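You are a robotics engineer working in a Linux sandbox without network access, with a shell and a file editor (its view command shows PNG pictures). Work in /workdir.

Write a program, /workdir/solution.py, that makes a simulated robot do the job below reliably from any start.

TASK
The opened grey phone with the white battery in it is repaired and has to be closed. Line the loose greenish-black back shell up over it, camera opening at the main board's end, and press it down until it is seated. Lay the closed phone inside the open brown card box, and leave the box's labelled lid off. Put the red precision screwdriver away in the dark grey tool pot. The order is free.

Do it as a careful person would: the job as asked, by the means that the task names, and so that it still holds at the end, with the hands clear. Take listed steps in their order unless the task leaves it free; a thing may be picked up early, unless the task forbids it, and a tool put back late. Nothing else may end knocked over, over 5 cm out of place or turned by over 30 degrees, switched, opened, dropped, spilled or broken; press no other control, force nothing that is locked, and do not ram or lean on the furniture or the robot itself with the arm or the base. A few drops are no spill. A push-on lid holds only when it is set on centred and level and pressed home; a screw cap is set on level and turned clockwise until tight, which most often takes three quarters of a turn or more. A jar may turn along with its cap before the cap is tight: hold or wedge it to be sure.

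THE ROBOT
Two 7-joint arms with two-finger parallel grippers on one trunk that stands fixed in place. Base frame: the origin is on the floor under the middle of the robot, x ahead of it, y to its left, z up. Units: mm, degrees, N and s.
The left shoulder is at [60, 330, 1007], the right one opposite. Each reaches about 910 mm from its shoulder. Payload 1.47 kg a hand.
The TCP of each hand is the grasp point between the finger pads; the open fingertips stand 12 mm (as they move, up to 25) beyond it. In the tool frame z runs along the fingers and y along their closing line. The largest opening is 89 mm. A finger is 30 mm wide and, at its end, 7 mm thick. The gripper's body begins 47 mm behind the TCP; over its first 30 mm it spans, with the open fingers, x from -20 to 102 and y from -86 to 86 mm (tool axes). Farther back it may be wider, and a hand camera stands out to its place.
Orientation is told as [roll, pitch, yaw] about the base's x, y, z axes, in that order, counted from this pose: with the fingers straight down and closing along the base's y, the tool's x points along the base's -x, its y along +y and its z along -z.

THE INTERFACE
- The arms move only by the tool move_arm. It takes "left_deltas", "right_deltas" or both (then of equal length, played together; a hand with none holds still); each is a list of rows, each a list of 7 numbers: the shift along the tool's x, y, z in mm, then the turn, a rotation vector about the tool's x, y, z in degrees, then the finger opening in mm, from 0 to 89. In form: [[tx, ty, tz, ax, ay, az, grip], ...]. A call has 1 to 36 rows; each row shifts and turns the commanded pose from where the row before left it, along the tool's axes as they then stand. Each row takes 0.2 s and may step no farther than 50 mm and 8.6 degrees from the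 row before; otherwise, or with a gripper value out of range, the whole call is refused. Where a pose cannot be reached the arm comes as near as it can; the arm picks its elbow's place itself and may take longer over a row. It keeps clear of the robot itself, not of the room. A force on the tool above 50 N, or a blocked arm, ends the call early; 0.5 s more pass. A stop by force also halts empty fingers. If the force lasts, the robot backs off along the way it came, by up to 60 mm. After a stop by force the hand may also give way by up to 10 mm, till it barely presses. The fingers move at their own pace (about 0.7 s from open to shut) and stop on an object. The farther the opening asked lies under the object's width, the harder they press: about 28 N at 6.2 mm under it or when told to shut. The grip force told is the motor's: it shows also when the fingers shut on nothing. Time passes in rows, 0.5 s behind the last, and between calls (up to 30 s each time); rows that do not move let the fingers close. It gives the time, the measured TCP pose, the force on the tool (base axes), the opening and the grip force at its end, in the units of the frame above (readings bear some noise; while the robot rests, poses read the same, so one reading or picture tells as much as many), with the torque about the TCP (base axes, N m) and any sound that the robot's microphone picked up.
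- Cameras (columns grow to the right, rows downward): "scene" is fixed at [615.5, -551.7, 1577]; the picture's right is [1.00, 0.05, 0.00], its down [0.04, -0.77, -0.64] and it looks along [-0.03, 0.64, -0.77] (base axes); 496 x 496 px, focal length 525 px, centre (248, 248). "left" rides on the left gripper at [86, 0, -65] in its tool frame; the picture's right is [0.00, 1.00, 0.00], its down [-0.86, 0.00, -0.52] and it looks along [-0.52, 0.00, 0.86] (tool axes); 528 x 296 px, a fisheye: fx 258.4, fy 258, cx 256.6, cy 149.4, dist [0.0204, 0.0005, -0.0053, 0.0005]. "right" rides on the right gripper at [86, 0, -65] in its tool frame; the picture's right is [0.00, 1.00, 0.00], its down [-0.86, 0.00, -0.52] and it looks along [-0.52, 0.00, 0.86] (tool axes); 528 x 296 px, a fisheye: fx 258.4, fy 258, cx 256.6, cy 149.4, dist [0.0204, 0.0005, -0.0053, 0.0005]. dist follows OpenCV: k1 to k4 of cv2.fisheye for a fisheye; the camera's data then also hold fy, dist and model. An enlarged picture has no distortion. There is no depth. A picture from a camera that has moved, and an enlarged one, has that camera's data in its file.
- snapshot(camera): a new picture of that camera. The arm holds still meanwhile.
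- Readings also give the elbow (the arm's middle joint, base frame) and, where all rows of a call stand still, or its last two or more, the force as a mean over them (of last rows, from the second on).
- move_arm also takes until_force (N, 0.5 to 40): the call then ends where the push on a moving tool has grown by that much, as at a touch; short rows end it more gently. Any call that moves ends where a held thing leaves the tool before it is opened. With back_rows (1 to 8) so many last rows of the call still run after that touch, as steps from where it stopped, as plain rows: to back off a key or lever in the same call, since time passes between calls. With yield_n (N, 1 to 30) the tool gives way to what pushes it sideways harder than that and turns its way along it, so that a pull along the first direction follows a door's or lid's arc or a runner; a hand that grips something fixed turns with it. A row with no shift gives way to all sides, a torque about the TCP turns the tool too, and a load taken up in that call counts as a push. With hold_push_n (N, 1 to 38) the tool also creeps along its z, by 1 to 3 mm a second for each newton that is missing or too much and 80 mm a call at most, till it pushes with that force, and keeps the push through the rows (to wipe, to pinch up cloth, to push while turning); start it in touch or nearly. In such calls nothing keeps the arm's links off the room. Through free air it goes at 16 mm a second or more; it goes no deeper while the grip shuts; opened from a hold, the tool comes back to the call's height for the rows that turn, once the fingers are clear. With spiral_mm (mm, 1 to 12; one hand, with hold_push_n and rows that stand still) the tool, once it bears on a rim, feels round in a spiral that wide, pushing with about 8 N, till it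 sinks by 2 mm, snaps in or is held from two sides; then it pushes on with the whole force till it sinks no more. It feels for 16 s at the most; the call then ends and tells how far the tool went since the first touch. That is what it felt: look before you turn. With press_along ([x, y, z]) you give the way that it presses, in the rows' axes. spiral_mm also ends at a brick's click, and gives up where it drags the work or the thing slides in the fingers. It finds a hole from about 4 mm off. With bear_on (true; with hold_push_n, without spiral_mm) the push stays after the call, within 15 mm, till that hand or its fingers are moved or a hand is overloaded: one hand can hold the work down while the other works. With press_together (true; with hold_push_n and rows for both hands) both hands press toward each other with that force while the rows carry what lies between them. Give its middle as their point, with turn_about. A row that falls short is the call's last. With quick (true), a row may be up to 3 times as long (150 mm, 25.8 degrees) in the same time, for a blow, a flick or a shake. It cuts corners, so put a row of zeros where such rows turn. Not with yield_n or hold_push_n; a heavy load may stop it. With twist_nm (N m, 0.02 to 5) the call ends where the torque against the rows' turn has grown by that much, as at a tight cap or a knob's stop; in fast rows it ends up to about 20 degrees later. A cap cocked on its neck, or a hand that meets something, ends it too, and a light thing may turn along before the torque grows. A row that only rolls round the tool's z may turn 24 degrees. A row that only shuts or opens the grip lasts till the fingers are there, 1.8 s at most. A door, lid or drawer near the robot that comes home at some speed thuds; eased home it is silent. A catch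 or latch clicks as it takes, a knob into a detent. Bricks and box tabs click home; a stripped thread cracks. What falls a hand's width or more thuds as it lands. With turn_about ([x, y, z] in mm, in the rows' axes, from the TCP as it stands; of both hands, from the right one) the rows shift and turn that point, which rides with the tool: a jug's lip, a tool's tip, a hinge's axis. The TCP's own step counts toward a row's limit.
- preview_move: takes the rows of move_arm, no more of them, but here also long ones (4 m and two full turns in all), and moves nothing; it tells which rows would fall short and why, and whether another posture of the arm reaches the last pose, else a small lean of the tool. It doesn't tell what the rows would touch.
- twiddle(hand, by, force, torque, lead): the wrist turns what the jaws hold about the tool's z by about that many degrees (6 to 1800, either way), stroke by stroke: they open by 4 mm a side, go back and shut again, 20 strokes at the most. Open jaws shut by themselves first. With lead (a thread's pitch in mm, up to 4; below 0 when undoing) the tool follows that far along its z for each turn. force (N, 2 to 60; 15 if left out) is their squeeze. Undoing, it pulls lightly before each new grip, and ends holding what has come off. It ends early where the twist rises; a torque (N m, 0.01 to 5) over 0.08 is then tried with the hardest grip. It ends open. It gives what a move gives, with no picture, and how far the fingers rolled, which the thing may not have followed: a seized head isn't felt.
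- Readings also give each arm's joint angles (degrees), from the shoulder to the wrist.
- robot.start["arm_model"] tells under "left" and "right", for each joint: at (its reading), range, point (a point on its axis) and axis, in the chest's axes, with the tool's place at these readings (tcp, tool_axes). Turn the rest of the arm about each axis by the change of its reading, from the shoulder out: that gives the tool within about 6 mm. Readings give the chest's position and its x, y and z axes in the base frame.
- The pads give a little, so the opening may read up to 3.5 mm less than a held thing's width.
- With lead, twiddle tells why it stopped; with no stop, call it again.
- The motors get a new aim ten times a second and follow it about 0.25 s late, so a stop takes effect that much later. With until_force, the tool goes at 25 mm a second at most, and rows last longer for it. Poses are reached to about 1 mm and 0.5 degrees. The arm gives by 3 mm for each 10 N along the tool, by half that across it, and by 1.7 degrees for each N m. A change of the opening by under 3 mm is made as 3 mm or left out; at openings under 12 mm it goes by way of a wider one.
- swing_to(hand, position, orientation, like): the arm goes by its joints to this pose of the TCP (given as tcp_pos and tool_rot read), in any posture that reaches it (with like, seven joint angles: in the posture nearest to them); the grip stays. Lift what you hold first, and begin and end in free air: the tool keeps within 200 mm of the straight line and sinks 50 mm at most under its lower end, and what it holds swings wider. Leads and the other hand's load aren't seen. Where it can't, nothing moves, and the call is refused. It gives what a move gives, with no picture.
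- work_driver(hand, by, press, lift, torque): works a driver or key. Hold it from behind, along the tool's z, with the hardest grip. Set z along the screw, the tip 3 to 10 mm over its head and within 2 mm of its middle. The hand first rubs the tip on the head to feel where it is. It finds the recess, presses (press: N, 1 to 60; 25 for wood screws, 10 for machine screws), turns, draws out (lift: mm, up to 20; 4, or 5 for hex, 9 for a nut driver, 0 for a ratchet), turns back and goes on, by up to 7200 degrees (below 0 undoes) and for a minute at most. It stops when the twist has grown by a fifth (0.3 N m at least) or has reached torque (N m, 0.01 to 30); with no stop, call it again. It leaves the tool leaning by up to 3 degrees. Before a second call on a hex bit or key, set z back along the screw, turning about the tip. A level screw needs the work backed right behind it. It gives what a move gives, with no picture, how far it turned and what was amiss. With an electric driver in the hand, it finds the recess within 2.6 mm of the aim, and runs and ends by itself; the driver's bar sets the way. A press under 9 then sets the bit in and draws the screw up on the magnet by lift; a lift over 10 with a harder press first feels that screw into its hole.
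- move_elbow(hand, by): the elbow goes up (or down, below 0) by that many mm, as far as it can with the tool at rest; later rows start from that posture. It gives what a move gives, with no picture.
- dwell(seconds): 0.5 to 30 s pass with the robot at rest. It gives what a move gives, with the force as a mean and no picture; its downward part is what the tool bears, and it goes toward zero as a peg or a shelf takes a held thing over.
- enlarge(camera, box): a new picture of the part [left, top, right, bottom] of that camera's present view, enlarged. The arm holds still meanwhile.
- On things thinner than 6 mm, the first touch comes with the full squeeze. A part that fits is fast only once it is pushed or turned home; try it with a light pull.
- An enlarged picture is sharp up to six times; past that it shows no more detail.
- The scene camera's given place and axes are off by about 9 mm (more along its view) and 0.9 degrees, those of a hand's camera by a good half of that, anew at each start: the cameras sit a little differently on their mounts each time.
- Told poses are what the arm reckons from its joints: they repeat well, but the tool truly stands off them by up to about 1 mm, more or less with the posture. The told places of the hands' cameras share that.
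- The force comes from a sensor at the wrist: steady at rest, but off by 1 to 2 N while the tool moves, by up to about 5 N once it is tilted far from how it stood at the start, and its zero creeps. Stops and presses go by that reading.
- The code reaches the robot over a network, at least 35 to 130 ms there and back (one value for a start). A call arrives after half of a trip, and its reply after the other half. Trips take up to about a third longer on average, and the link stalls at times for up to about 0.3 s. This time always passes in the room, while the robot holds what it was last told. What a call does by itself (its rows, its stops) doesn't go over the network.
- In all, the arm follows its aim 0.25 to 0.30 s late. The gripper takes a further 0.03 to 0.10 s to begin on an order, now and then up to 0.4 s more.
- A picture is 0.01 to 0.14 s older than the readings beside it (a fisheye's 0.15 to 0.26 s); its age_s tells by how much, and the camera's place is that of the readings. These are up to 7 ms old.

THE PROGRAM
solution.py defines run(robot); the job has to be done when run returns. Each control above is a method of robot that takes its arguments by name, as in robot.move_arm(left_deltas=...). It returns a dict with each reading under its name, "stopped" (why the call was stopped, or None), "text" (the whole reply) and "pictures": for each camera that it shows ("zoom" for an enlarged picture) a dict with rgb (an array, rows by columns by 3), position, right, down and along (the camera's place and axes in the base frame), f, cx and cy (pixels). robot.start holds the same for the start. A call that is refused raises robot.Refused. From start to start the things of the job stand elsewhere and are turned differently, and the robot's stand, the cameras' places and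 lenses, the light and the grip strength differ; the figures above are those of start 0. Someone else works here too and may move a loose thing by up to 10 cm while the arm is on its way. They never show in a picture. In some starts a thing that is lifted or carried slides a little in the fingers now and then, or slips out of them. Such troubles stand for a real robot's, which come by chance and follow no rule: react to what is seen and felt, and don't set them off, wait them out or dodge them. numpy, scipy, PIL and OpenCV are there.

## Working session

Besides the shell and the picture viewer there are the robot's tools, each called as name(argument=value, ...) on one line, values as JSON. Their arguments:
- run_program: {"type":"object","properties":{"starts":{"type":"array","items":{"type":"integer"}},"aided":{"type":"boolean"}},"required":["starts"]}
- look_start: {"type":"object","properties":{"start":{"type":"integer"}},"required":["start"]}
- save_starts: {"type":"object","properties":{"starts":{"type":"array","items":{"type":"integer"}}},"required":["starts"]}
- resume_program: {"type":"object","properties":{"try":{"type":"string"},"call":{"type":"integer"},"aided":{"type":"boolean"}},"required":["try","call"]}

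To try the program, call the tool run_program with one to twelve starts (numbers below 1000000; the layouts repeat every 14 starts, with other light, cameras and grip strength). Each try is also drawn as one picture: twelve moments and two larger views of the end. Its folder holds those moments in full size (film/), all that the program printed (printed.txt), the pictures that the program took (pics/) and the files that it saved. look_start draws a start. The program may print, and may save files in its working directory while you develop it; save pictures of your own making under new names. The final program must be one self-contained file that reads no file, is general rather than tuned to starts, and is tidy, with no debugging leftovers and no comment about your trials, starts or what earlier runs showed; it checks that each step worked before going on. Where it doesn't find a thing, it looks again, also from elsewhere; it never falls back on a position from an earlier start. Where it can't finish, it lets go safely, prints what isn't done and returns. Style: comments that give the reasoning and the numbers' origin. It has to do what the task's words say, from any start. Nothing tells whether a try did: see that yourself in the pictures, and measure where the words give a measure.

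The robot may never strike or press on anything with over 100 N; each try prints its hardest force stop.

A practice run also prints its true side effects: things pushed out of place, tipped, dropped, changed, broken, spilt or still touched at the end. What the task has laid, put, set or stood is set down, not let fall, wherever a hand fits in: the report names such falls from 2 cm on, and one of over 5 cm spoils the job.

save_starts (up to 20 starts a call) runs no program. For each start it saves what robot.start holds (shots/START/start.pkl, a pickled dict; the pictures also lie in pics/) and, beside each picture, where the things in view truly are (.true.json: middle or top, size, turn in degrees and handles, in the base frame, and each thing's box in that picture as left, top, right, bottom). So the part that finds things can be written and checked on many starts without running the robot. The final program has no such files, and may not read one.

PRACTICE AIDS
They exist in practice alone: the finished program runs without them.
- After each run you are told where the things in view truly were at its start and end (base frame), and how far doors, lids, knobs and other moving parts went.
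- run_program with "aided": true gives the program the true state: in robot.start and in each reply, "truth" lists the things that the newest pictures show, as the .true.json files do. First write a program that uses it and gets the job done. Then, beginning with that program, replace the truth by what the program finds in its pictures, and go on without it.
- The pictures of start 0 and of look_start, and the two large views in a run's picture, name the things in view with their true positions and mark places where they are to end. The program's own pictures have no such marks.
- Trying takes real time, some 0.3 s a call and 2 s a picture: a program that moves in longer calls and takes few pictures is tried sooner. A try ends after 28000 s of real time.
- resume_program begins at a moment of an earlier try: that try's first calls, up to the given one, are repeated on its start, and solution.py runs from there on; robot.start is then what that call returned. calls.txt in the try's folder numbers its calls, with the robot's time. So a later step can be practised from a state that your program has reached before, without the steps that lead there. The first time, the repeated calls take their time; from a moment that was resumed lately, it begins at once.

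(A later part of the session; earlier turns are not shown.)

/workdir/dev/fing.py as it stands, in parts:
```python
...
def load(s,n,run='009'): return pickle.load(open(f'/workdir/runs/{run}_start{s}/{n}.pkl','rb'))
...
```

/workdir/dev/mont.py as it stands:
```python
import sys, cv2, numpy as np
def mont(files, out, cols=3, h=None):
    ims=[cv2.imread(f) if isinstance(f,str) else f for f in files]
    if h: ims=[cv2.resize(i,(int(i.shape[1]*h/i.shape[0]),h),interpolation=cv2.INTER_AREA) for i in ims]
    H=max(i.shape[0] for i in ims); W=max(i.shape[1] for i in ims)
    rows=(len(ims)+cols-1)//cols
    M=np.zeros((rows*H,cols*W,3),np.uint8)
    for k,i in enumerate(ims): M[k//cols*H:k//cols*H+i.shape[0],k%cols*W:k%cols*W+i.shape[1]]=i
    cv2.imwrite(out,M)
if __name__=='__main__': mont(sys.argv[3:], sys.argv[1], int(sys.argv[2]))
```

```bash
cd /workdir && ls && cat parts/1_head.py && cat parts/2_vision.py
```

```text
dev
parts
pics
runs
shots
solution.py
start0
viz
"""Close the repaired phone, lay it in its box and put the red screwdriver in the pot.

All is in mm, degrees and N, in the robot's base frame. A pose is a 4 x 4 matrix. A
thing's own frame has its origin under its middle, x towards its head (the main board,
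the camera opening, the blade) and z up.
"""
import itertools

import cv2
import numpy as np
from scipy.spatial.transform import Rotation

BENCH = 750.0       # height of the bench top; every grasp feels for it again
HANDS = ("right", "left")


class Failed(Exception):
    """A step did not work; the text tells what was seen or felt."""


# ---------------------------------------------------------------- poses

def shift(x=0.0, y=0.0, z=0.0):
    pose = np.eye(4)
    pose[:3, 3] = x, y, z
    return pose


def turn(roll=0.0, pitch=0.0, yaw=0.0):
    pose = np.eye(4)
    pose[:3, :3] = Rotation.from_euler("xyz", [roll, pitch, yaw], degrees=True).as_matrix()
    return pose


def standing(x, y, yaw=0.0, z=BENCH):
    return shift(x, y, z) @ turn(yaw=yaw)


def inverse(pose):
    return np.linalg.inv(pose)


def place(pose, points):
    return np.asarray(points, float) @ pose[:3, :3].T + pose[:3, 3]


def yaw_of(pose):
    return np.degrees(np.arctan2(pose[1, 0], pose[0, 0]))


def slope_of(pose):
    """How far the pose's z leans from the vertical."""
    return np.degrees(np.arccos(np.clip(pose[2, 2], -1, 1)))


def apart(first, second):
    """The distance and the angle between two poses."""
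    angle = Rotation.from_matrix(first[:3, :3].T @ second[:3, :3]).magnitude()
    return np.linalg.norm(first[:3, 3] - second[:3, 3]), np.degrees(angle)


def wrapped(angle):
    return (angle + 180) % 360 - 180


def unit(vectors):
    return vectors / np.maximum(np.linalg.norm(vectors, axis=-1, keepdims=True), 1e-9)


def corners(xs, ys, zs):
    return np.array(list(itertools.product(xs, ys, zs)), float)


def fingertip(opening):
    """How far the fingertips stand beyond the TCP. The fingers ride on links 55 mm long,
    which gives the told 12 mm when open and 25 mm when shut."""
    return np.sqrt(55 ** 2 - (opening / 2 - 9) ** 2) - 30


# ---------------------------------------------------------------- what things look like

def soft(value, limit, width):
    """A step from 0 to 1 round the limit (downward if the width is below 0)."""
    return 0.5 + 0.5 * np.tanh((value - limit) / width)


def colour_match(name, log_rgb):
    """How well pixels suit a colour, from 0 to 1. Differences of logarithms don't change
    with shade or exposure; the limits leave about 0.2 for a camera's colour cast."""
    red, green, blue = np.moveaxis(log_rgb, -1, 0)
    light = (red + green + blue) / 3
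    tint = np.maximum(abs(red - blue), abs(red - green))
    if name == "black":
        return soft(light, 4.2, -0.3) * soft(tint, 0.35, -0.1)
    if name == "grey":
        return soft(light, 4.7, -0.3) * soft(tint, 0.33, -0.1)
    if name == "white":
        return soft(light, 4.5, 0.3) * soft(tint, 0.35, -0.1)
    if name == "card":
        return soft(green - blue, 0.22, 0.1) * soft(red - green, 0.12, 0.1) * soft(red - blue, 1.3, -0.2)
    if name == "red":
        return soft(red - green, 0.65, 0.2) * soft(green - blue, 0.35, -0.15)
    if name == "purple":
        return soft((red + blue) / 2 - green, 0.13, 0.08) * soft(blue - green, 0.1, 0.1)
    if name == "blue":
        return soft(blue - red, 0.7, 0.2) * soft(blue - green, 0.1, 0.1)
    return soft(green - red, 0.35, 0.15) * soft(green - blue, 0.1, 0.1)     # green


def edge(start, end, outward, lighter=0, spacing=4.0):
    """Points on a straight edge, as rows of place, direction, outward side and which side
    is lighter (1 the outer, -1 the inner, 0 either)."""
    start, end = np.array(start, float), np.array(end, float)
    count = max(2, round(np.linalg.norm(end - start) / spacing))
    rest = [*unit(end - start), *outward, lighter]
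    return np.array([[*point, *rest] for point in np.linspace(start, end, count)])


def outline(length, width, radius, z, lighter=0, middle=(0, 0), spacing=4.0):
    """The same for a level rectangle with round corners."""
    half_x, half_y = length / 2 - radius, width / 2 - radius
    rim = [(np.array([sx * half_x, sy * half_y]), np.array([sx * np.cos(a), sy * np.sin(a)]))
           for sx, sy in itertools.product((-1, 1), repeat=2)
           for a in np.linspace(0, np.pi / 2, 2 + round(radius * 1.6 / spacing))[1:-1]]
    for side in (-1, 1):
        rim += [(np.array([x, side * half_y]), np.array([0, side]))
                for x in np.linspace(-half_x, half_x, 1 + round(2 * half_x / spacing))]
        rim += [(np.array([side * half_x, y]), np.array([side, 0]))
                for y in np.linspace(-half_y, half_y, 1 + round(2 * half_y / spacing))]
    return np.array([[*(middle + hub + radius * out), z, -out[1], out[0], 0, *out, 0, lighter]
                     for hub, out in rim])


class Kind:
    """A kind of thing: its size, its edges, and patches (colour, x range, y range) on the
    level at which it shows from above."""

    def __init__(self, name, size, level, edges, patches, turns=360):
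        self.name, self.size, self.level, self.turns = name, np.array(size, float), level, turns
        self.edges = np.vstack(edges)
        self.patches = [(colour, corners(np.linspace(*xs, 9), np.linspace(*ys, 5), [level]))
                        for colour, xs, ys in patches]
        self.hull = corners([-size[0] / 2, size[0] / 2], [-size[1] / 2, size[1] / 2], [0, size[2]])


# The figures are the things' own, measured in rectified close-ups.
PHONE = Kind("opened phone", (151, 72, 6), 6, [
    outline(149, 71.8, 9.5, 5),
    edge((-51.5, -28, 6), (-51.5, 16, 6), (-1, 0, 0), -1),      # the battery's label
    edge((21.2, -16, 6), (21.2, 16, 6), (1, 0, 0), -1),
    edge((-49, -31.1, 6), (18, -31.1, 6), (0, -1, 0), -1),
    edge((-49, 18.8, 6), (18, 18.8, 6), (0, 1, 0), -1)],        # its purple stripe
    [("purple", (-48, 18), (22, 28)), ("white", (-46, 6), (-28, 14))])
SHELL = Kind("back shell", (156, 77, 7), 5.5, [outline(152, 73.8, 10.5, 5.5, 1)],
             [("black", (-68, 68), (-30, 30))], turns=180)
# The bright ring round the shell's camera opening (1 mm wide) tells its two ends apart.
RING = outline(12, 23, 6, 6.8, middle=(63.2, 16.9), spacing=2)
BOX = Kind("box", (185, 100, 34), 34, [outline(185, 100, 1, 34, spacing=5)],
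           # Card in the middle too: the lid is of the same size but has a white label there.
           [("card", (-85, 85), (-43, 43)), ("card", (-40, 40), (-18, 18))], turns=180)
DRIVER = Kind("screwdriver", (102, 11, 10), 4.5, [
    *[edge((-42, side * 3.3, 5), (10, side * 3.5, 4), (0, side, 0), spacing=2) for side in (-1, 1)],
    *[edge((-49, side * 4.9, 5.3), (-45, side * 4.9, 5.3), (0, side, 0), 1, 1) for side in (-1, 1)],
    edge((-51, -3, 5.3), (-51, 3, 5.3), (-1, 0, 0), 1, 1),
    edge((-43, -2, 6.5), (-43, 2, 6.5), (-1, 0, 0), spacing=1)],
    [("red", (-41, 12), (-1.5, 1.5))])
POT = Kind("pot", (70, 70, 80), 80, [outline(69, 69, 34.5, 80, spacing=3), outline(63, 63, 31.5, 80, 1, spacing=3)],
           [("grey", (-20, 20), (-20, 20))], turns=0)
BOTTLE_RADIUS, BOTTLE_SHOULDER, BOTTLE_TOP = 43.0, 255.0, 318.0


def finger_edges(opening):
    """The fingers' outline as their own camera sees it, in the tool frame."""
    tip, half, parts = fingertip(opening), opening / 2, []
    for side in (-1, 1):
        inner, outer = side * half, side * (half + 7.1)
        parts += [edge((-10, inner, tip), (10, inner, tip), (0, 0, 1), 1, 1.7),
                  edge((-15, inner, tip - 30), (-15, inner, tip - 5), (-1, 0, 0), 1, 2),
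                  edge((15, outer, tip - 12), (15, outer, tip - 4), (0, side, 0), 1, 1.3),
                  edge((14.6, side * (half + 3), tip - 0.4), (14.6, side * (half + 6), tip - 0.4),
                       (0.7, 0, 0.7), 1, 0.8)]
    return np.vstack(parts)


def hand_blocks(opening):
    """Blocks that enclose the fingers, their links and the gripper's body (tool frame)."""
    tip, half = fingertip(opening), opening / 2
    blocks = [corners([-40, 40], [-54, 54], [-100, -47])]
    for side in (-1, 1):
        blocks += [corners([-15.5, 15.5], [side * half, side * (half + 8)], [tip - 44, tip]),
                   corners([-9, 9], [side * half, side * (half + 14)], [tip - 44, tip - 7]),
                   corners([-16, 16], [side * max(half - 22, 4), side * (half + 45)], [-80, tip - 42])]
    return blocks


# ---------------------------------------------------------------- finding them in pictures

class View:
    """An enlarged picture (it has no distortion) and the pose of its camera."""

    def __init__(self, picture, camera):
        self.camera, self.focal = camera, picture["f"]
        self.centre = np.array([picture["cx"], picture["cy"]]) - 0.5
        # The 12 grey levels added keep the grain of dark parts from passing for edges.
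        self.log = cv2.GaussianBlur(np.log(picture["rgb"].astype(np.float32) + 12), (0, 0), 0.7)
        self.clear = np.zeros(self.log.shape[:2], np.float32)
        self.clear[3:-3, 3:-3] = 1

    def project(self, points):
        local = (points - self.camera[:3, 3]) @ self.camera[:3, :3]
        return self.centre + self.focal * local[..., :2] / np.maximum(local[..., 2:], 3)

    def grain(self, point):
        """The size of a pixel at this point."""
        return max((point - self.camera[:3, 3]) @ self.camera[:3, 2], 3) / self.focal

    def hide(self, points):
        """Leave out what lies behind a convex body."""
        hull = cv2.convexHull(np.clip(self.project(points), -2e4, 2e4).round().astype(np.int32))
        cv2.fillConvexPoly(self.clear, hull, 0)
        cv2.polylines(self.clear, [hull], True, 0, 5)

    @staticmethod
    def read(image, pixels):
        grid = np.clip(pixels, -1e4, 1e4).astype(np.float32).reshape(len(pixels), -1, 2)
        values = cv2.remap(image, grid, None, cv2.INTER_LINEAR, borderMode=cv2.BORDER_REPLICATE)
        return values.reshape(pixels.shape[:-1] + image.shape[2:])

    def shows(self, points):
        return self.read(self.clear, self.project(points)) > 0.99

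    def nearby_edges(self, edges, pose, reach):
        """Search across each edge point for the picture's own edge, up to reach (pixels).
        Gives the pixels found, the search directions and their contrast, from 0 to 1."""
        points = place(pose, edges[:, :3])
        pixels = self.project(points)
        along = unit(self.project(points + edges[:, 3:6] @ pose[:3, :3].T) - pixels)
        across = along[:, ::-1] * [-1, 1]
        outward = self.project(points + edges[:, 6:9] @ pose[:3, :3].T) - pixels
        across *= np.where((across * outward).sum(1) < 0, -1, 1)[:, None]
        steps = np.arange(-reach - 1, reach + 1.1, 0.5)
        lines = pixels[:, None] + steps[:, None] * across[:, None]
        profile = np.mean([self.read(self.log, lines + k * along[:, None]) for k in (-2, 0, 2)], axis=0)
        slope = np.gradient(profile, 0.5, axis=1)
        lighter = edges[:, 9:10]
        rise = np.where(lighter == 0, np.sqrt((slope ** 2).mean(2)), lighter * slope.mean(2))
        rise = rise * (self.read(self.clear, lines) > 0.99)
        # Of two edges the nearer one wins, unless the other is clearly stronger.
        peak = (rise[:, 1:-1] >= rise[:, :-2]) & (rise[:, 1:-1] > rise[:, 2:])
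        merit = np.sqrt(np.maximum(rise[:, 1:-1], 0)) * peak * np.exp(-0.5 * (steps[1:-1] / reach) ** 2)
        rows, best = np.arange(len(edges)), merit.argmax(1) + 1
        before, top, after = rise[rows, best - 1], rise[rows, best], rise[rows, best + 1]
        offset = steps[best] + 0.25 * np.clip((before - after) / np.minimum(before - 2 * top + after, -1e-6), -1, 1)
        contrast = soft(top, 0.035, 0.02) * (merit.max(1) > 0) * self.shows(points)
        return pixels + offset[:, None] * across, across, contrast

    def fit(self, edges, start, freedom, reach):
        """Move a pose till its edges lie on the picture's. freedom tells how far it may well
        be off (x, y, z, roll, pitch, yaw in its own frame; 0 is fixed), reach how far to
        search (mm). Gives the pose and the share of its visible edge points that agree."""
        freedom = np.array(freedom, float)
        free = np.flatnonzero(freedom)

        def posed(values):
            change = np.zeros(6)
            change[free] = values * freedom[free]
            return start @ shift(*change[:3]) @ turn(*change[3:])

        def misses(values):
            return ((self.project(place(posed(values), edges[:, :3])) - found) * across).sum(1)

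        values = np.zeros(len(free))
        widest = max(reach / self.grain(start[:3, 3]), 2.0)
        for pixels in np.geomspace(widest, 1.5, 5):
            found, across, contrast = self.nearby_edges(edges, posed(values), pixels)
            miss = misses(values)
            slopes = np.array([misses(values + 0.01 * axis) - miss for axis in np.eye(len(free))]).T / 0.01
            step = np.zeros(len(free))
            for _ in range(4):
                # Least squares that give stray points little say. Neighbouring points share
                # their errors, so each counts as good to 2 pixels only.
                weight = contrast / (1 + ((miss + slopes @ step) / (pixels / 3)) ** 2) / 2 ** 2
                step = -np.linalg.solve(slopes.T * weight @ slopes + np.eye(len(free)),
                                        slopes.T @ (weight * miss) + values)
            values = values + step
        visible = self.shows(place(posed(values), edges[:, :3])).sum()
        agreeing = (contrast * np.exp(-0.5 * misses(values) ** 2)).sum()
        # A thing that is almost hidden can't score well on the few points left.
        return posed(values), agreeing / max(visible, 0.25 * len(edges))

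    def colours_suit(self, kind, pose):
        """The poorest match among the kind's visible patches; None if all are hidden."""
        matches = []
        for colour, points in kind.patches:
            points = place(pose, points)
            points = points[self.shows(points)]
            if len(points) >= 8:
                matches.append(colour_match(colour, self.read(self.log, self.project(points))).mean())
        return min(matches, default=None)

    def candidates(self, kind, middle, radius, level, count=5):
        """The likeliest poses of a kind within radius of middle: its edges and patches are
        correlated, at every turn, with the picture as rectified to their level."""
        cell = float(np.clip(self.grain(np.array([*middle, level])), 1.0, 1.5 if kind is DRIVER else 2.2))
        rim = int(np.hypot(*kind.size[:2]) / 2 / cell) + 2
        span = np.arange(-int(radius / cell) - rim, int(radius / cell) + rim + 1) * cell
        xs, ys = np.meshgrid(middle[0] + span, middle[1] + span, indexing="ij")
        pixels = self.project(np.dstack([xs, ys, np.full_like(xs, level + kind.level)]))
        flat, clear = self.read(self.log, pixels), self.read(self.clear, pixels)
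        # Edge directions as doubled angles, so that light-to-dark and dark-to-light agree.
        dx, dy = np.gradient(flat, axis=(0, 1))
        xx, yy, xy = (cv2.GaussianBlur(m.mean(2), (0, 0), 1.0) for m in (dx * dx, dy * dy, dx * dy))
        layers = [(xx - yy) / (xx + yy + 0.03 ** 2), 2 * xy / (xx + yy + 0.03 ** 2)]
        layers += [colour_match(colour, flat) for colour, _ in kind.patches]
        layers = (np.dstack(layers) * clear[..., None]).astype(np.float32)
        best = np.full((len(span) - 2 * rim,) * 2, -np.inf)
        best_yaw = np.zeros_like(best)
        for yaw in np.arange(0, max(kind.turns, 1), 4):
            pose, stamp = turn(yaw=yaw), np.zeros((2 * rim + 1, 2 * rim + 1, layers.shape[2]), np.float32)
            nx, ny, _ = place(pose, kind.edges[:, 6:9]).T
            marks = [(kind.edges[:, :3], nx * nx - ny * ny), (kind.edges[:, :3], 2 * nx * ny)]
            marks += [(points, 1 / len(kind.patches)) for _, points in kind.patches]
            for layer, (points, value) in enumerate(marks):
                cells = (place(pose, points)[:, :2] / cell).round().astype(int) + rim
                np.add.at(stamp[..., layer], tuple(cells.T), value / len(points))
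            score = cv2.matchTemplate(layers, stamp, cv2.TM_CCORR)
            best_yaw[score > best] = yaw
            best = np.maximum(best, score)
        poses = []
        for _ in range(count):
            i, j = np.unravel_index(best.argmax(), best.shape)
            poses.append(standing(xs[i + rim, 0], ys[0, j + rim], best_yaw[i, j], level))
            gap = int(12 / cell)
            best[max(i - gap, 0):i + gap + 1, max(j - gap, 0):j + gap + 1] = -np.inf
        return poses

    def ring_contrast(self, pose):
        """How much lighter the ring's line is than the shell to both sides of it."""
        best = 0.0
        for dx, dy in itertools.product((-1, -0.5, 0, 0.5, 1), repeat=2):
            inner, line, outer = (place(pose, RING[:, :3] + [dx, dy, 0] + k * RING[:, 6:9]) for k in (-2, 0, 2))
            shown = self.shows(line)
            if shown.mean() > 0.5:
                inner, line, outer = (self.read(self.log, self.project(p[shown])).mean(1) for p in (inner, line, outer))
                best = max(best, np.median(line - np.maximum(inner, outer)))
        return best
```

```bash
cd /workdir && cat dev/base.py && cat dev/tv.py && cat dev/e8.py && ls runs runs/009_start0 dev
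```

```text
import numpy as np, cv2, pickle, time
from scipy.spatial.transform import Rotation as Rot
R0 = np.diag([-1., 1., -1.])
def rot_of(rpy): return Rot.from_euler('xyz', rpy, degrees=True).as_matrix() @ R0
def rpy_of(R): return Rot.from_matrix(R @ R0).as_euler('xyz', degrees=True)
def rz(a): return Rot.from_euler('z', a, degrees=True).as_matrix()
def ry(a): return Rot.from_euler('y', a, degrees=True).as_matrix()
def rx(a): return Rot.from_euler('x', a, degrees=True).as_matrix()
def tool(heading, tilt, up=True):
    """fingers lean by tilt toward heading; camera on the heading side if up"""
    return rz(heading) @ ry(-tilt) @ (rz(180) if up else np.eye(3)) @ R0
class Bot:
    def __init__(s, robot):
        s.r = robot; s.last = robot.start; s.n = 0
        s.cmd = {h: s.pose(h) for h in ('left', 'right')}
        s.grip = {h: (89. if s.last[h+'_width']>87 else s.last[h+'_width']) for h in ('left', 'right')}
    def pose(s, h): return np.array(s.last[h+'_tcp_pos'], float), rot_of(s.last[h+'_tool_rot'])
    def rows(s, p0, Ra, p1, Rb, g, step=40, turn=8):
        rv = Rot.from_matrix(Ra.T @ Rb).as_rotvec()
        n = int(max(1, np.ceil(np.linalg.norm(p1-p0)/step), np.ceil(np.degrees(np.linalg.norm(rv))/turn)))
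        out = []; R = Ra
        for i in range(n):
            out.append([*map(float, R.T @ (p1-p0)/n), *map(float, np.degrees(rv)/n), float(g)])
            R = R @ Rot.from_rotvec(rv/n).as_matrix()
        return out
    def go(s, h, p=None, R=None, g=None, step=40, turn=8, rest=0, **kw):
        p0, Ra = s.cmd[h]
        p = p0 if p is None else np.array(p, float); R = Ra if R is None else R
        if g is not None: s.grip[h] = g
        rows = s.rows(p0, Ra, p, R, s.grip[h], step, turn) + [[0.]*6+[float(s.grip[h])]]*rest
        for i in range(0, len(rows), 36):
            s.last = s.r.move_arm(**{h+'_deltas': rows[i:i+36]}, **kw)
            if s.last['stopped']: break
        s.cmd[h] = (p, R) if not s.last['stopped'] else s.pose(h)
        s.show(h, p)
        return s.last
    def show(s, h, p=None):
        L = s.last
        print('t', L['time'], h, 'want', None if p is None else np.round(p,1), 'at', L[h+'_tcp_pos'], L[h+'_tool_rot'], 'F', L[h+'_force'], 'w', L[h+'_width'], L[h+'_gripper_force'], 'q', L[h+'_joint angles'], L['stopped'], L.get('sound'))
    def save(s, name, rep, key):
        pic = rep['pictures'][key]
        cv2.imwrite(name+'.png', pic['rgb'][..., ::-1])
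        pickle.dump({k: v for k, v in rep.items()}, open(name+'.pkl', 'wb'))
        return pic
    def snap(s, cam, name): return s.save(name, s.r.snapshot(camera=cam), cam)
    def zoom(s, cam, box, name): return s.save(name, s.r.enlarge(camera=cam, box=[int(round(b)) for b in box]), 'zoom')
def project(pic, P):
    d = np.atleast_2d(P) - pic['position']
    x, y, z = d @ pic['right'], d @ pic['down'], d @ pic['along']
    if pic.get('model') == 'fisheye':
        r = np.hypot(x, y); th = np.arctan2(r, z); k = pic['dist']
        td = th*(1+k[0]*th**2+k[1]*th**4+k[2]*th**6+k[3]*th**8)
        sc = td/np.maximum(r, 1e-9)
        return np.c_[pic['cx']+pic['f']*x*sc, pic['cy']+pic['fy']*y*sc]
    return np.c_[pic['cx']+pic['f']*x/z, pic['cy']+pic.get('fy', pic['f'])*y/z]
def truth(rep, name):
    t = rep['truth']; t = t['things'] if isinstance(t, dict) else t
    for x in t:
        if x['name'] == name and 'centre' in x: return x
def zoom_at(b, cam, P, w, name):
    pic = b.r.snapshot(camera=cam)['pictures'][cam]
    u, v = project(pic, P)[0]
    H, W = pic['rgb'].shape[:2]
    u = np.clip(u, w/2, W-w/2); v = np.clip(v, w/2, H-w/2)
    return b.zoom(cam, [u-w/2, v-w/2, u+w/2, v+w/2], name)
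def ext(w): return 12+np.sqrt(55**2-(w/2-9)**2)-42.04
def tcp_for(corner, R, w):
    low = 15*np.sign(-R[2,0]) if abs(R[2,0])>0.02 else 0
    return np.array(corner,float) - R @ np.array([low, 0, ext(w)])
def tr(b, *names):
    rep = b.r.snapshot(camera='right')
    for n in names: print('   truth', truth(rep, n))
import sys,time,pickle
exec(open('/workdir/parts/1_head.py').read()); exec(open('/workdir/parts/2_vision.py').read())
sys.path.insert(0,'/workdir/dev')
from fing import load, toolpose
from mont import mont
from base import truth
def getview(s,h,name,d=np.zeros(3),hide=True,run='009'):
    pic=load(s,name,run)['pictures']['zoom']; p,R,_,_=toolpose(s,h,pic,run)
    cam=np.eye(4); cam[:3,:3]=np.c_[pic['right'],pic['down'],pic['along']]; cam[:3,3]=pic['position']+R@d
    tool=np.eye(4); tool[:3,:3]=R; tool[:3,3]=p
    v=View(pic,cam); v.rgb=pic['rgb']; v.tool=tool
    if hide:
        for b in hand_blocks(88.7): v.hide(place(tool,b))
    return v
def calib(s,h):
    v=getview(s,h,h+'_fing',hide=False); E=finger_edges(88.75)
    res=[v.fit(E,v.tool@shift(*o),(8,8,8,0,0,0),5) for o in corners(*[(-7,0,7)]*3)]
    p,q=max(res,key=lambda r:r[1]); p,q=v.fit(E,p,(8,8,8,0,0,0),1)
    return -(inverse(v.tool)@p)[:3,3],q
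def draw(v,items,gain=.7):
    im=(255*(v.rgb[...,::-1]/255.)**gain).astype(np.uint8).copy(); im[v.clear<1]//=2
    for E,p in items:
        for u in v.project(place(p,E[:,:3])): cv2.circle(im,tuple(np.round(np.clip(u,-1e3,2e3)*8).astype(int)),6,(0,255,255),-1,cv2.LINE_AA,3)
    return im
def truths(s):
    T={}
    for n in ('start','left_wide','right_wide','box','pot'):
        T.update({t['name']:t for t in load(s,n)['truth'] if 'centre' in t})
    ph=np.array(T['opened grey phone']['centre'][:2])
    return {PHONE:(*ph,0),SHELL:(*(ph+[-125,-141]),0),DRIVER:(*(ph+[-171,-42]),90),BOX:(*T['brown card job box']['centre'][:2],T['brown card job box']['yaw']),POT:(*T['grey tool pot']['centre'][:2],0)}
if __name__=='__main__':
  for s in (0,1,2,6,8,9):
    D={}
    for h in HANDS: D[h],q=calib(s,h); print(s,h,D[h].round(1),round(q,2),end=' | ')
    print(); T=truths(s)
    for kind,h in ((PHONE,'right'),(SHELL,'right'),(DRIVER,'right'),(BOX,'left'),(POT,'left'),(POT,'right')):
        v=getview(s,h,h+'_mid',D[h]); t=time.time(); out=[]
        for c in v.candidates(kind,(700,v.camera[1,3]),420,BENCH):
            p,q=v.fit(kind.edges,c,(5,5,0,0,0,4 if kind.turns else 0),4); col=v.colours_suit(kind,p) or 0
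            e=p[:2,3]-T[kind][:2]
            out.append((np.hypot(*e)<15,q,col,e,wrapped((yaw_of(p)-T[kind][2])*360/max(kind.turns,1))*max(kind.turns,1)/360))
        good=[o for o in out if o[0]]; bad=max([o for o in out if not o[0]],key=lambda o:o[1]*o[2])
        print('   %-12s'%kind.name,h[0],'%.1fs'%(time.time()-t),[f'#{out.index(g) if False else [o[0] for o in out].index(True)} q{g[1]:.2f} c{g[2]:.2f} e{g[3].round(1)} {g[4]:.1f}' for g in good[:1]],f'bad q{bad[1]:.2f} c{bad[2]:.2f} {bad[3].round()}')
def both(b, pl, Rl, pr, Rr):
    L = b.rows(*b.cmd['left'], np.array(pl,float), Rl, 89); Rr_ = b.rows(*b.cmd['right'], np.array(pr,float), Rr, 89)
    n=max(len(L),len(Rr_)); z=[[0.]*6+[89.]]
    b.last=b.r.move_arm(left_deltas=L+z*(n-len(L)), right_deltas=Rr_+z*(n-len(Rr_)))
    b.cmd['left']=(np.array(pl,float),Rl); b.cmd['right']=(np.array(pr,float),Rr)
def run(robot):
    b = Bot(robot); b.show=lambda *a:None
    pickle.dump(robot.start, open('start.pkl','wb'))
    T={t['name']:t for t in robot.start['truth'] if 'centre' in t}
    ph = np.array(T['opened grey phone']['centre']); sh = ph+[-125,-141,0]; pot=np.array(T['grey tool pot']['centre'])
    both(b,[450,170,1110],tool(-90,10),[450,-190,1110],tool(90,10))
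    both(b,[560,150,1100],tool(0,31),[560,-170,1100],tool(0,31))
    b.last=robot.dwell(seconds=0.5)
    for h in ('left','right'):
        b.zoom(h,[0,0,528,296],h+'_wide'); b.zoom(h,[70,60,450,160],h+'_mid'); b.zoom(h,[110,250,410,290],h+'_fing')
        b.show(h)
    T.update({t['name']:t for t in robot.snapshot(camera='left')['truth'] if 'centre' in t})
    h='right'; R=tool(0,31)
    for nm,P in (('shell',sh),('phone',ph),('driver',ph+[-171,-42,0])):
        b.go(h,[P[0]-65,P[1],840],R,rest=2); b.zoom(h,[110,0,406,296],nm)
    b.go(h,[ph[0]-45,ph[1],840]); b.go(h,[ph[0]-45,ph[1],790],rest=2); b.zoom(h,[110,0,406,296],'phone_near')
    b.go(h,[ph[0]-45,ph[1],840]); b.go(h,[sh[0]-45,sh[1],840]);b.go(h,[sh[0]-45,sh[1],790],rest=2); b.zoom(h,[110,0,406,296],'shell_near')
    b.go(h,[sh[0]-45,sh[1],900]); b.go(h,[450,-300,1050])
    h='left'; bx=T['brown card job box']['centre']
    b.go(h,[min(bx[0]-60,600),min(bx[1],200),900],rest=2); b.zoom(h,[90,20,426,276],'box')
    b.go(h,[min(pot[0]-150,680),min(pot[1],150),950],tool(0,50),rest=2); b.zoom(h,[90,20,426,276],'pot')
dev:
base.py
e1.py
e2.py
e3.py
e4.py
e5.py
e6.py
e7.py
e8.py
fing.py
meas.py
mont.py
tv.py

runs:
002_start0
003_start12
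004_start1
005_start1
006_start0
007_start0
008_start0
009_start0
009_start1
009_start2
009_start6
009_start8
009_start9

runs/009_start0:
box.pkl
box.png
calls.txt
driver.pkl
driver.png
film
film.png
left_fing.pkl
left_fing.png
left_mid.pkl
left_mid.png
left_wide.pkl
left_wide.png
phone.pkl
phone.png
phone_near.pkl
phone_near.png
pics
pot.pkl
pot.png
printed.txt
right_fing.pkl
right_fing.png
right_mid.pkl
right_mid.png
right_wide.pkl
right_wide.png
shell.pkl
shell.png
shell_near.pkl
shell_near.png
solution.py
start.pkl
```

View /workdir/start0/pics/000_scene.png

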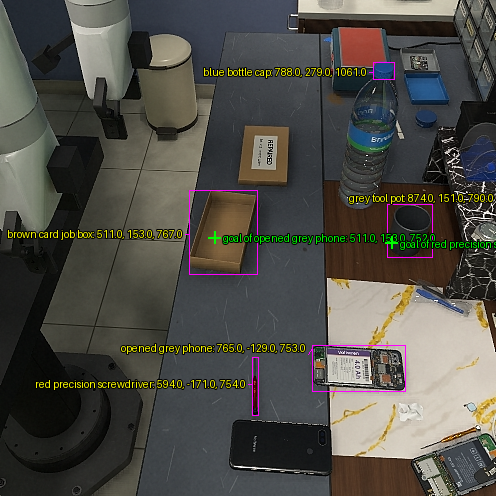

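```bash
cd /workdir && cat dev/fing.py | head -40; cat dev/mont.py; python3 dev/mont.py viz/a.png 3 runs/009_start8/left_wide.png runs/009_start8/left_mid.png runs/009_start8/pot.png runs/009_start2/right_mid.png runs/009_start2/driver.png runs/009_start2/shell.png; python3 - <<'E'
import pickle
d=pickle.load(open('shots/0/start.pkl','rb'))
print(d.keys())
import pprint
pprint.pprint(d['arm_model'],width=200,compact=True)
for k,v in d['pictures'].items(): print(k,{a:b for a,b in v.items() if a!='rgb'})
E
```

```text
import sys; sys.path.insert(0,'/workdir/dev')
from base import *
from scipy.optimize import least_squares
from mont import mont
def load(s,n,run='009'): return pickle.load(open(f'/workdir/runs/{run}_start{s}/{n}.pkl','rb'))
def toolpose(s,h,pic,run='009'):
    st=load(s,'start',run); c=st['pictures'][h]; R=rot_of(st[h+'_tool_rot']); p=np.array(st[h+'_tcp_pos'])
    mt=R.T@(c['position']-p); mR=R.T@np.c_[c['right'],c['down'],c['along']]
    Rt=np.c_[pic['right'],pic['down'],pic['along']]@mR.T
    return pic['position']-Rt@mt, Rt, mt, mR
def fmodel(w, m=np.zeros(5)):
    P=[];N=[];T=[]; tip=ext(w); hw=w/2
    for s in (-1,1):
        for x in np.linspace(-10,10,12): P.append([x,s*hw,tip+m[0]]); T.append([1,0,0]); N.append([0,0,1])
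        for z in np.linspace(-30,-5,12): P.append([-15+m[1],s*hw,tip+z]); T.append([0,0,1]); N.append([-1,0,0])
        for z in np.linspace(-12,-4,6): P.append([15,s*(hw+7+m[2]),tip+z]); T.append([0,0,1]); N.append([0,s,0])
        for y in np.linspace(3,6,4): P.append([14+m[3],s*(hw+y),tip-1+m[3]]); T.append([0,1,0]); N.append([1,0,1])
        for z in np.linspace(-30,-15,8): P.append([7.5,s*(hw+12+m[4]),tip+z]); T.append([0,0,1]); N.append([0,s,0])
    return map(lambda a:np.array(a,float),(P,T,N))
def proj(pic,P): return project(pic,P)
def offsets(pic,L,P,T,N,reach):
    uv=proj(pic,P); t=proj(pic,P+T*.5)-uv; t/=np.linalg.norm(t,axis=1)[:,None]
    n=np.c_[-t[:,1],t[:,0]]; n*=np.sign(((proj(pic,P+N*.5)-uv)*n).sum(1))[:,None]
    s=np.arange(-reach,reach+.1,.5)
    prof=0
    for k in (-2,-1,0,1,2):
        q=(uv[:,None]+s[None,:,None]*n[:,None]+k*t[:,None]).astype(np.float32)-.5
        prof=prof+cv2.remap(L,q[...,0],q[...,1],cv2.INTER_LINEAR,borderMode=cv2.BORDER_REPLICATE)/5
    g=np.gradient(prof,.5,axis=1); i=np.clip(g.argmax(1),1,len(s)-2); r=np.arange(len(P))
    a,b,c=g[r,i-1],g[r,i],g[r,i+1]
    d=s[i]+.5*np.clip(.5*(a-c)/np.minimum(a-2*b+c,-1e-6),-1,1)
    return uv+d[:,None]*n,n,b
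if __name__=='__main__':
  obs=[];ims=[]
  for s in (0,1,2,6,8,9):
    for h in ('left','right'):
        rep=load(s,h+'_fing'); pic=rep['pictures']['zoom']
        p,R,mt,mR=toolpose(s,h,pic); w=88.75
        L=cv2.GaussianBlur(np.log(pic['rgb'].astype(np.float32).mean(2)+12),(0,0),.8)
        P,T,N=fmodel(w); d=np.zeros(3)
import sys, cv2, numpy as np
def mont(files, out, cols=3, h=None):
    ims=[cv2.imread(f) if isinstance(f,str) else f for f in files]
    if h: ims=[cv2.resize(i,(int(i.shape[1]*h/i.shape[0]),h),interpolation=cv2.INTER_AREA) for i in ims]
    H=max(i.shape[0] for i in ims); W=max(i.shape[1] for i in ims)
    rows=(len(ims)+cols-1)//cols
    M=np.zeros((rows*H,cols*W,3),np.uint8)
    for k,i in enumerate(ims): M[k//cols*H:k//cols*H+i.shape[0],k%cols*W:k%cols*W+i.shape[1]]=i
    cv2.imwrite(out,M)
if __name__=='__main__': mont(sys.argv[3:], sys.argv[1], int(sys.argv[2]))
dict_keys(['stopped', 'text', 'time', 'left_tcp_pos', 'left_tool_rot', 'left_force', 'left_moment', 'left_width', 'left_gripper_force', 'left_joint angles', 'left_elbow', 'right_tcp_pos', 'right_tool_rot', 'right_force', 'right_moment', 'right_width', 'right_gripper_force', 'right_joint angles', 'right_elbow', 'chest position', 'chest axes', 'pictures', 'arm_model'])
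{'left': {'at': [44.47, -15.73, -6.93, 112.02, -1.81, 83.62, -141.95],
          'axis': [[0.0, 0.0, -1.0], [0.7005, 0.7136, 0.0], [0.1934, -0.1899, -0.9626], [0.6125, 0.7898, -0.0327], [-0.783, 0.6119, 0.1115], [0.6156, 0.7881, -0.0013], [0.0011, 0.0008, 1.0]],
          'point': [[60.0, 330.0, 0.0], [60.0, 330.0, 0.0], [3.3, 385.6, 282.0], [43.6, 355.0, 296.2], [320.1, 142.1, 334.9], [320.1, 142.1, 334.9], [379.9, 95.3, 237.9]],
          'range': [[-175.0, 175.0], [-116.0, 118.0], [-175.0, 175.0], [-3.0, 181.0], [-175.0, 175.0], [-95.0, 178.0], [-175.0, 175.0]],
          'slides': [False, False, False, False, False, False, False],
          'tcp': [379.8, 95.1, 88.1],
          'tool_axes': [[-1.0, -0.001, 0.0011], [-0.001, 1.0, -0.0008], [-0.0011, -0.0008, -1.0]]},
 'right': {'at': [60.63, -28.1, -22.49, 117.79, -10.41, 88.5, -139.18],
           'axis': [[0.0, 0.0, 1.0], [-0.8714, 0.4905, 0.0], [-0.2311, -0.4105, 0.8821], [-0.6397, 0.7472, 0.1802], [0.7563, 0.6537, -0.0262], [-0.654, 0.7565, -0.0004], [0.0002, -0.0004, -1.0]],
           'point': [[60.0, -330.0, 0.0], [60.0, -330.0, 0.0], [-7.7, -450.3, 258.5], [30.8, -422.8, 281.3], [300.5, -208.2, 348.5], [300.5, -208.2, 348.5], [358.0, -158.5, 251.5]],
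           'range': [[-175.0, 175.0], [-116.0, 118.0], [-175.0, 175.0], [-3.0, 181.0], [-175.0, 175.0], [-95.0, 178.0], [-175.0, 175.0]],
           'slides': [False, False, False, False, False, False, False],
           'tcp': [358.0, -158.6, 101.7],
           'tool_axes': [[-1.0, -0.0004, -0.0002], [-0.0004, 1.0, -0.0004], [0.0002, -0.0004, -1.0]]}}
scene {'position': array([ 615.5, -551.7, 1577. ]), 'right': array([0.9988, 0.0481, 0.    ]), 'down': array([ 0.0371, -0.7703, -0.6366]), 'along': array([-0.0306,  0.6359, -0.7712]), 'f': 524.8, 'cx': 248.0, 'cy': 248.0, 'age_s': 0.043}
right {'position': array([ 272. , -157.8, 1173.2]), 'right': array([9.e-04, 1.e+00, 2.e-04]), 'down': array([ 0.8559, -0.0009,  0.5172]), 'along': array([ 5.172e-01, -4.000e-04, -8.559e-01]), 'f': 258.4, 'cx': 256.6, 'cy': 149.4, 'fy': 258.0, 'dist': array([ 0.0204,  0.0005, -0.0053,  0.0005]), 'model': 'fisheye', 'age_s': 0.227}
left {'position': array([ 293.4,   94. , 1158.8]), 'right': array([ 5.e-04,  1.e+00, -3.e-04]), 'down': array([ 8.567e-01, -4.000e-04,  5.159e-01]), 'along': array([ 5.159e-01, -6.000e-04, -8.567e-01]), 'f': 258.4, 'cx': 256.6, 'cy': 149.4, 'fy': 258.0, 'dist': array([ 0.0204,  0.0005, -0.0053,  0.0005]), 'model': 'fisheye', 'age_s': 0.219}
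```

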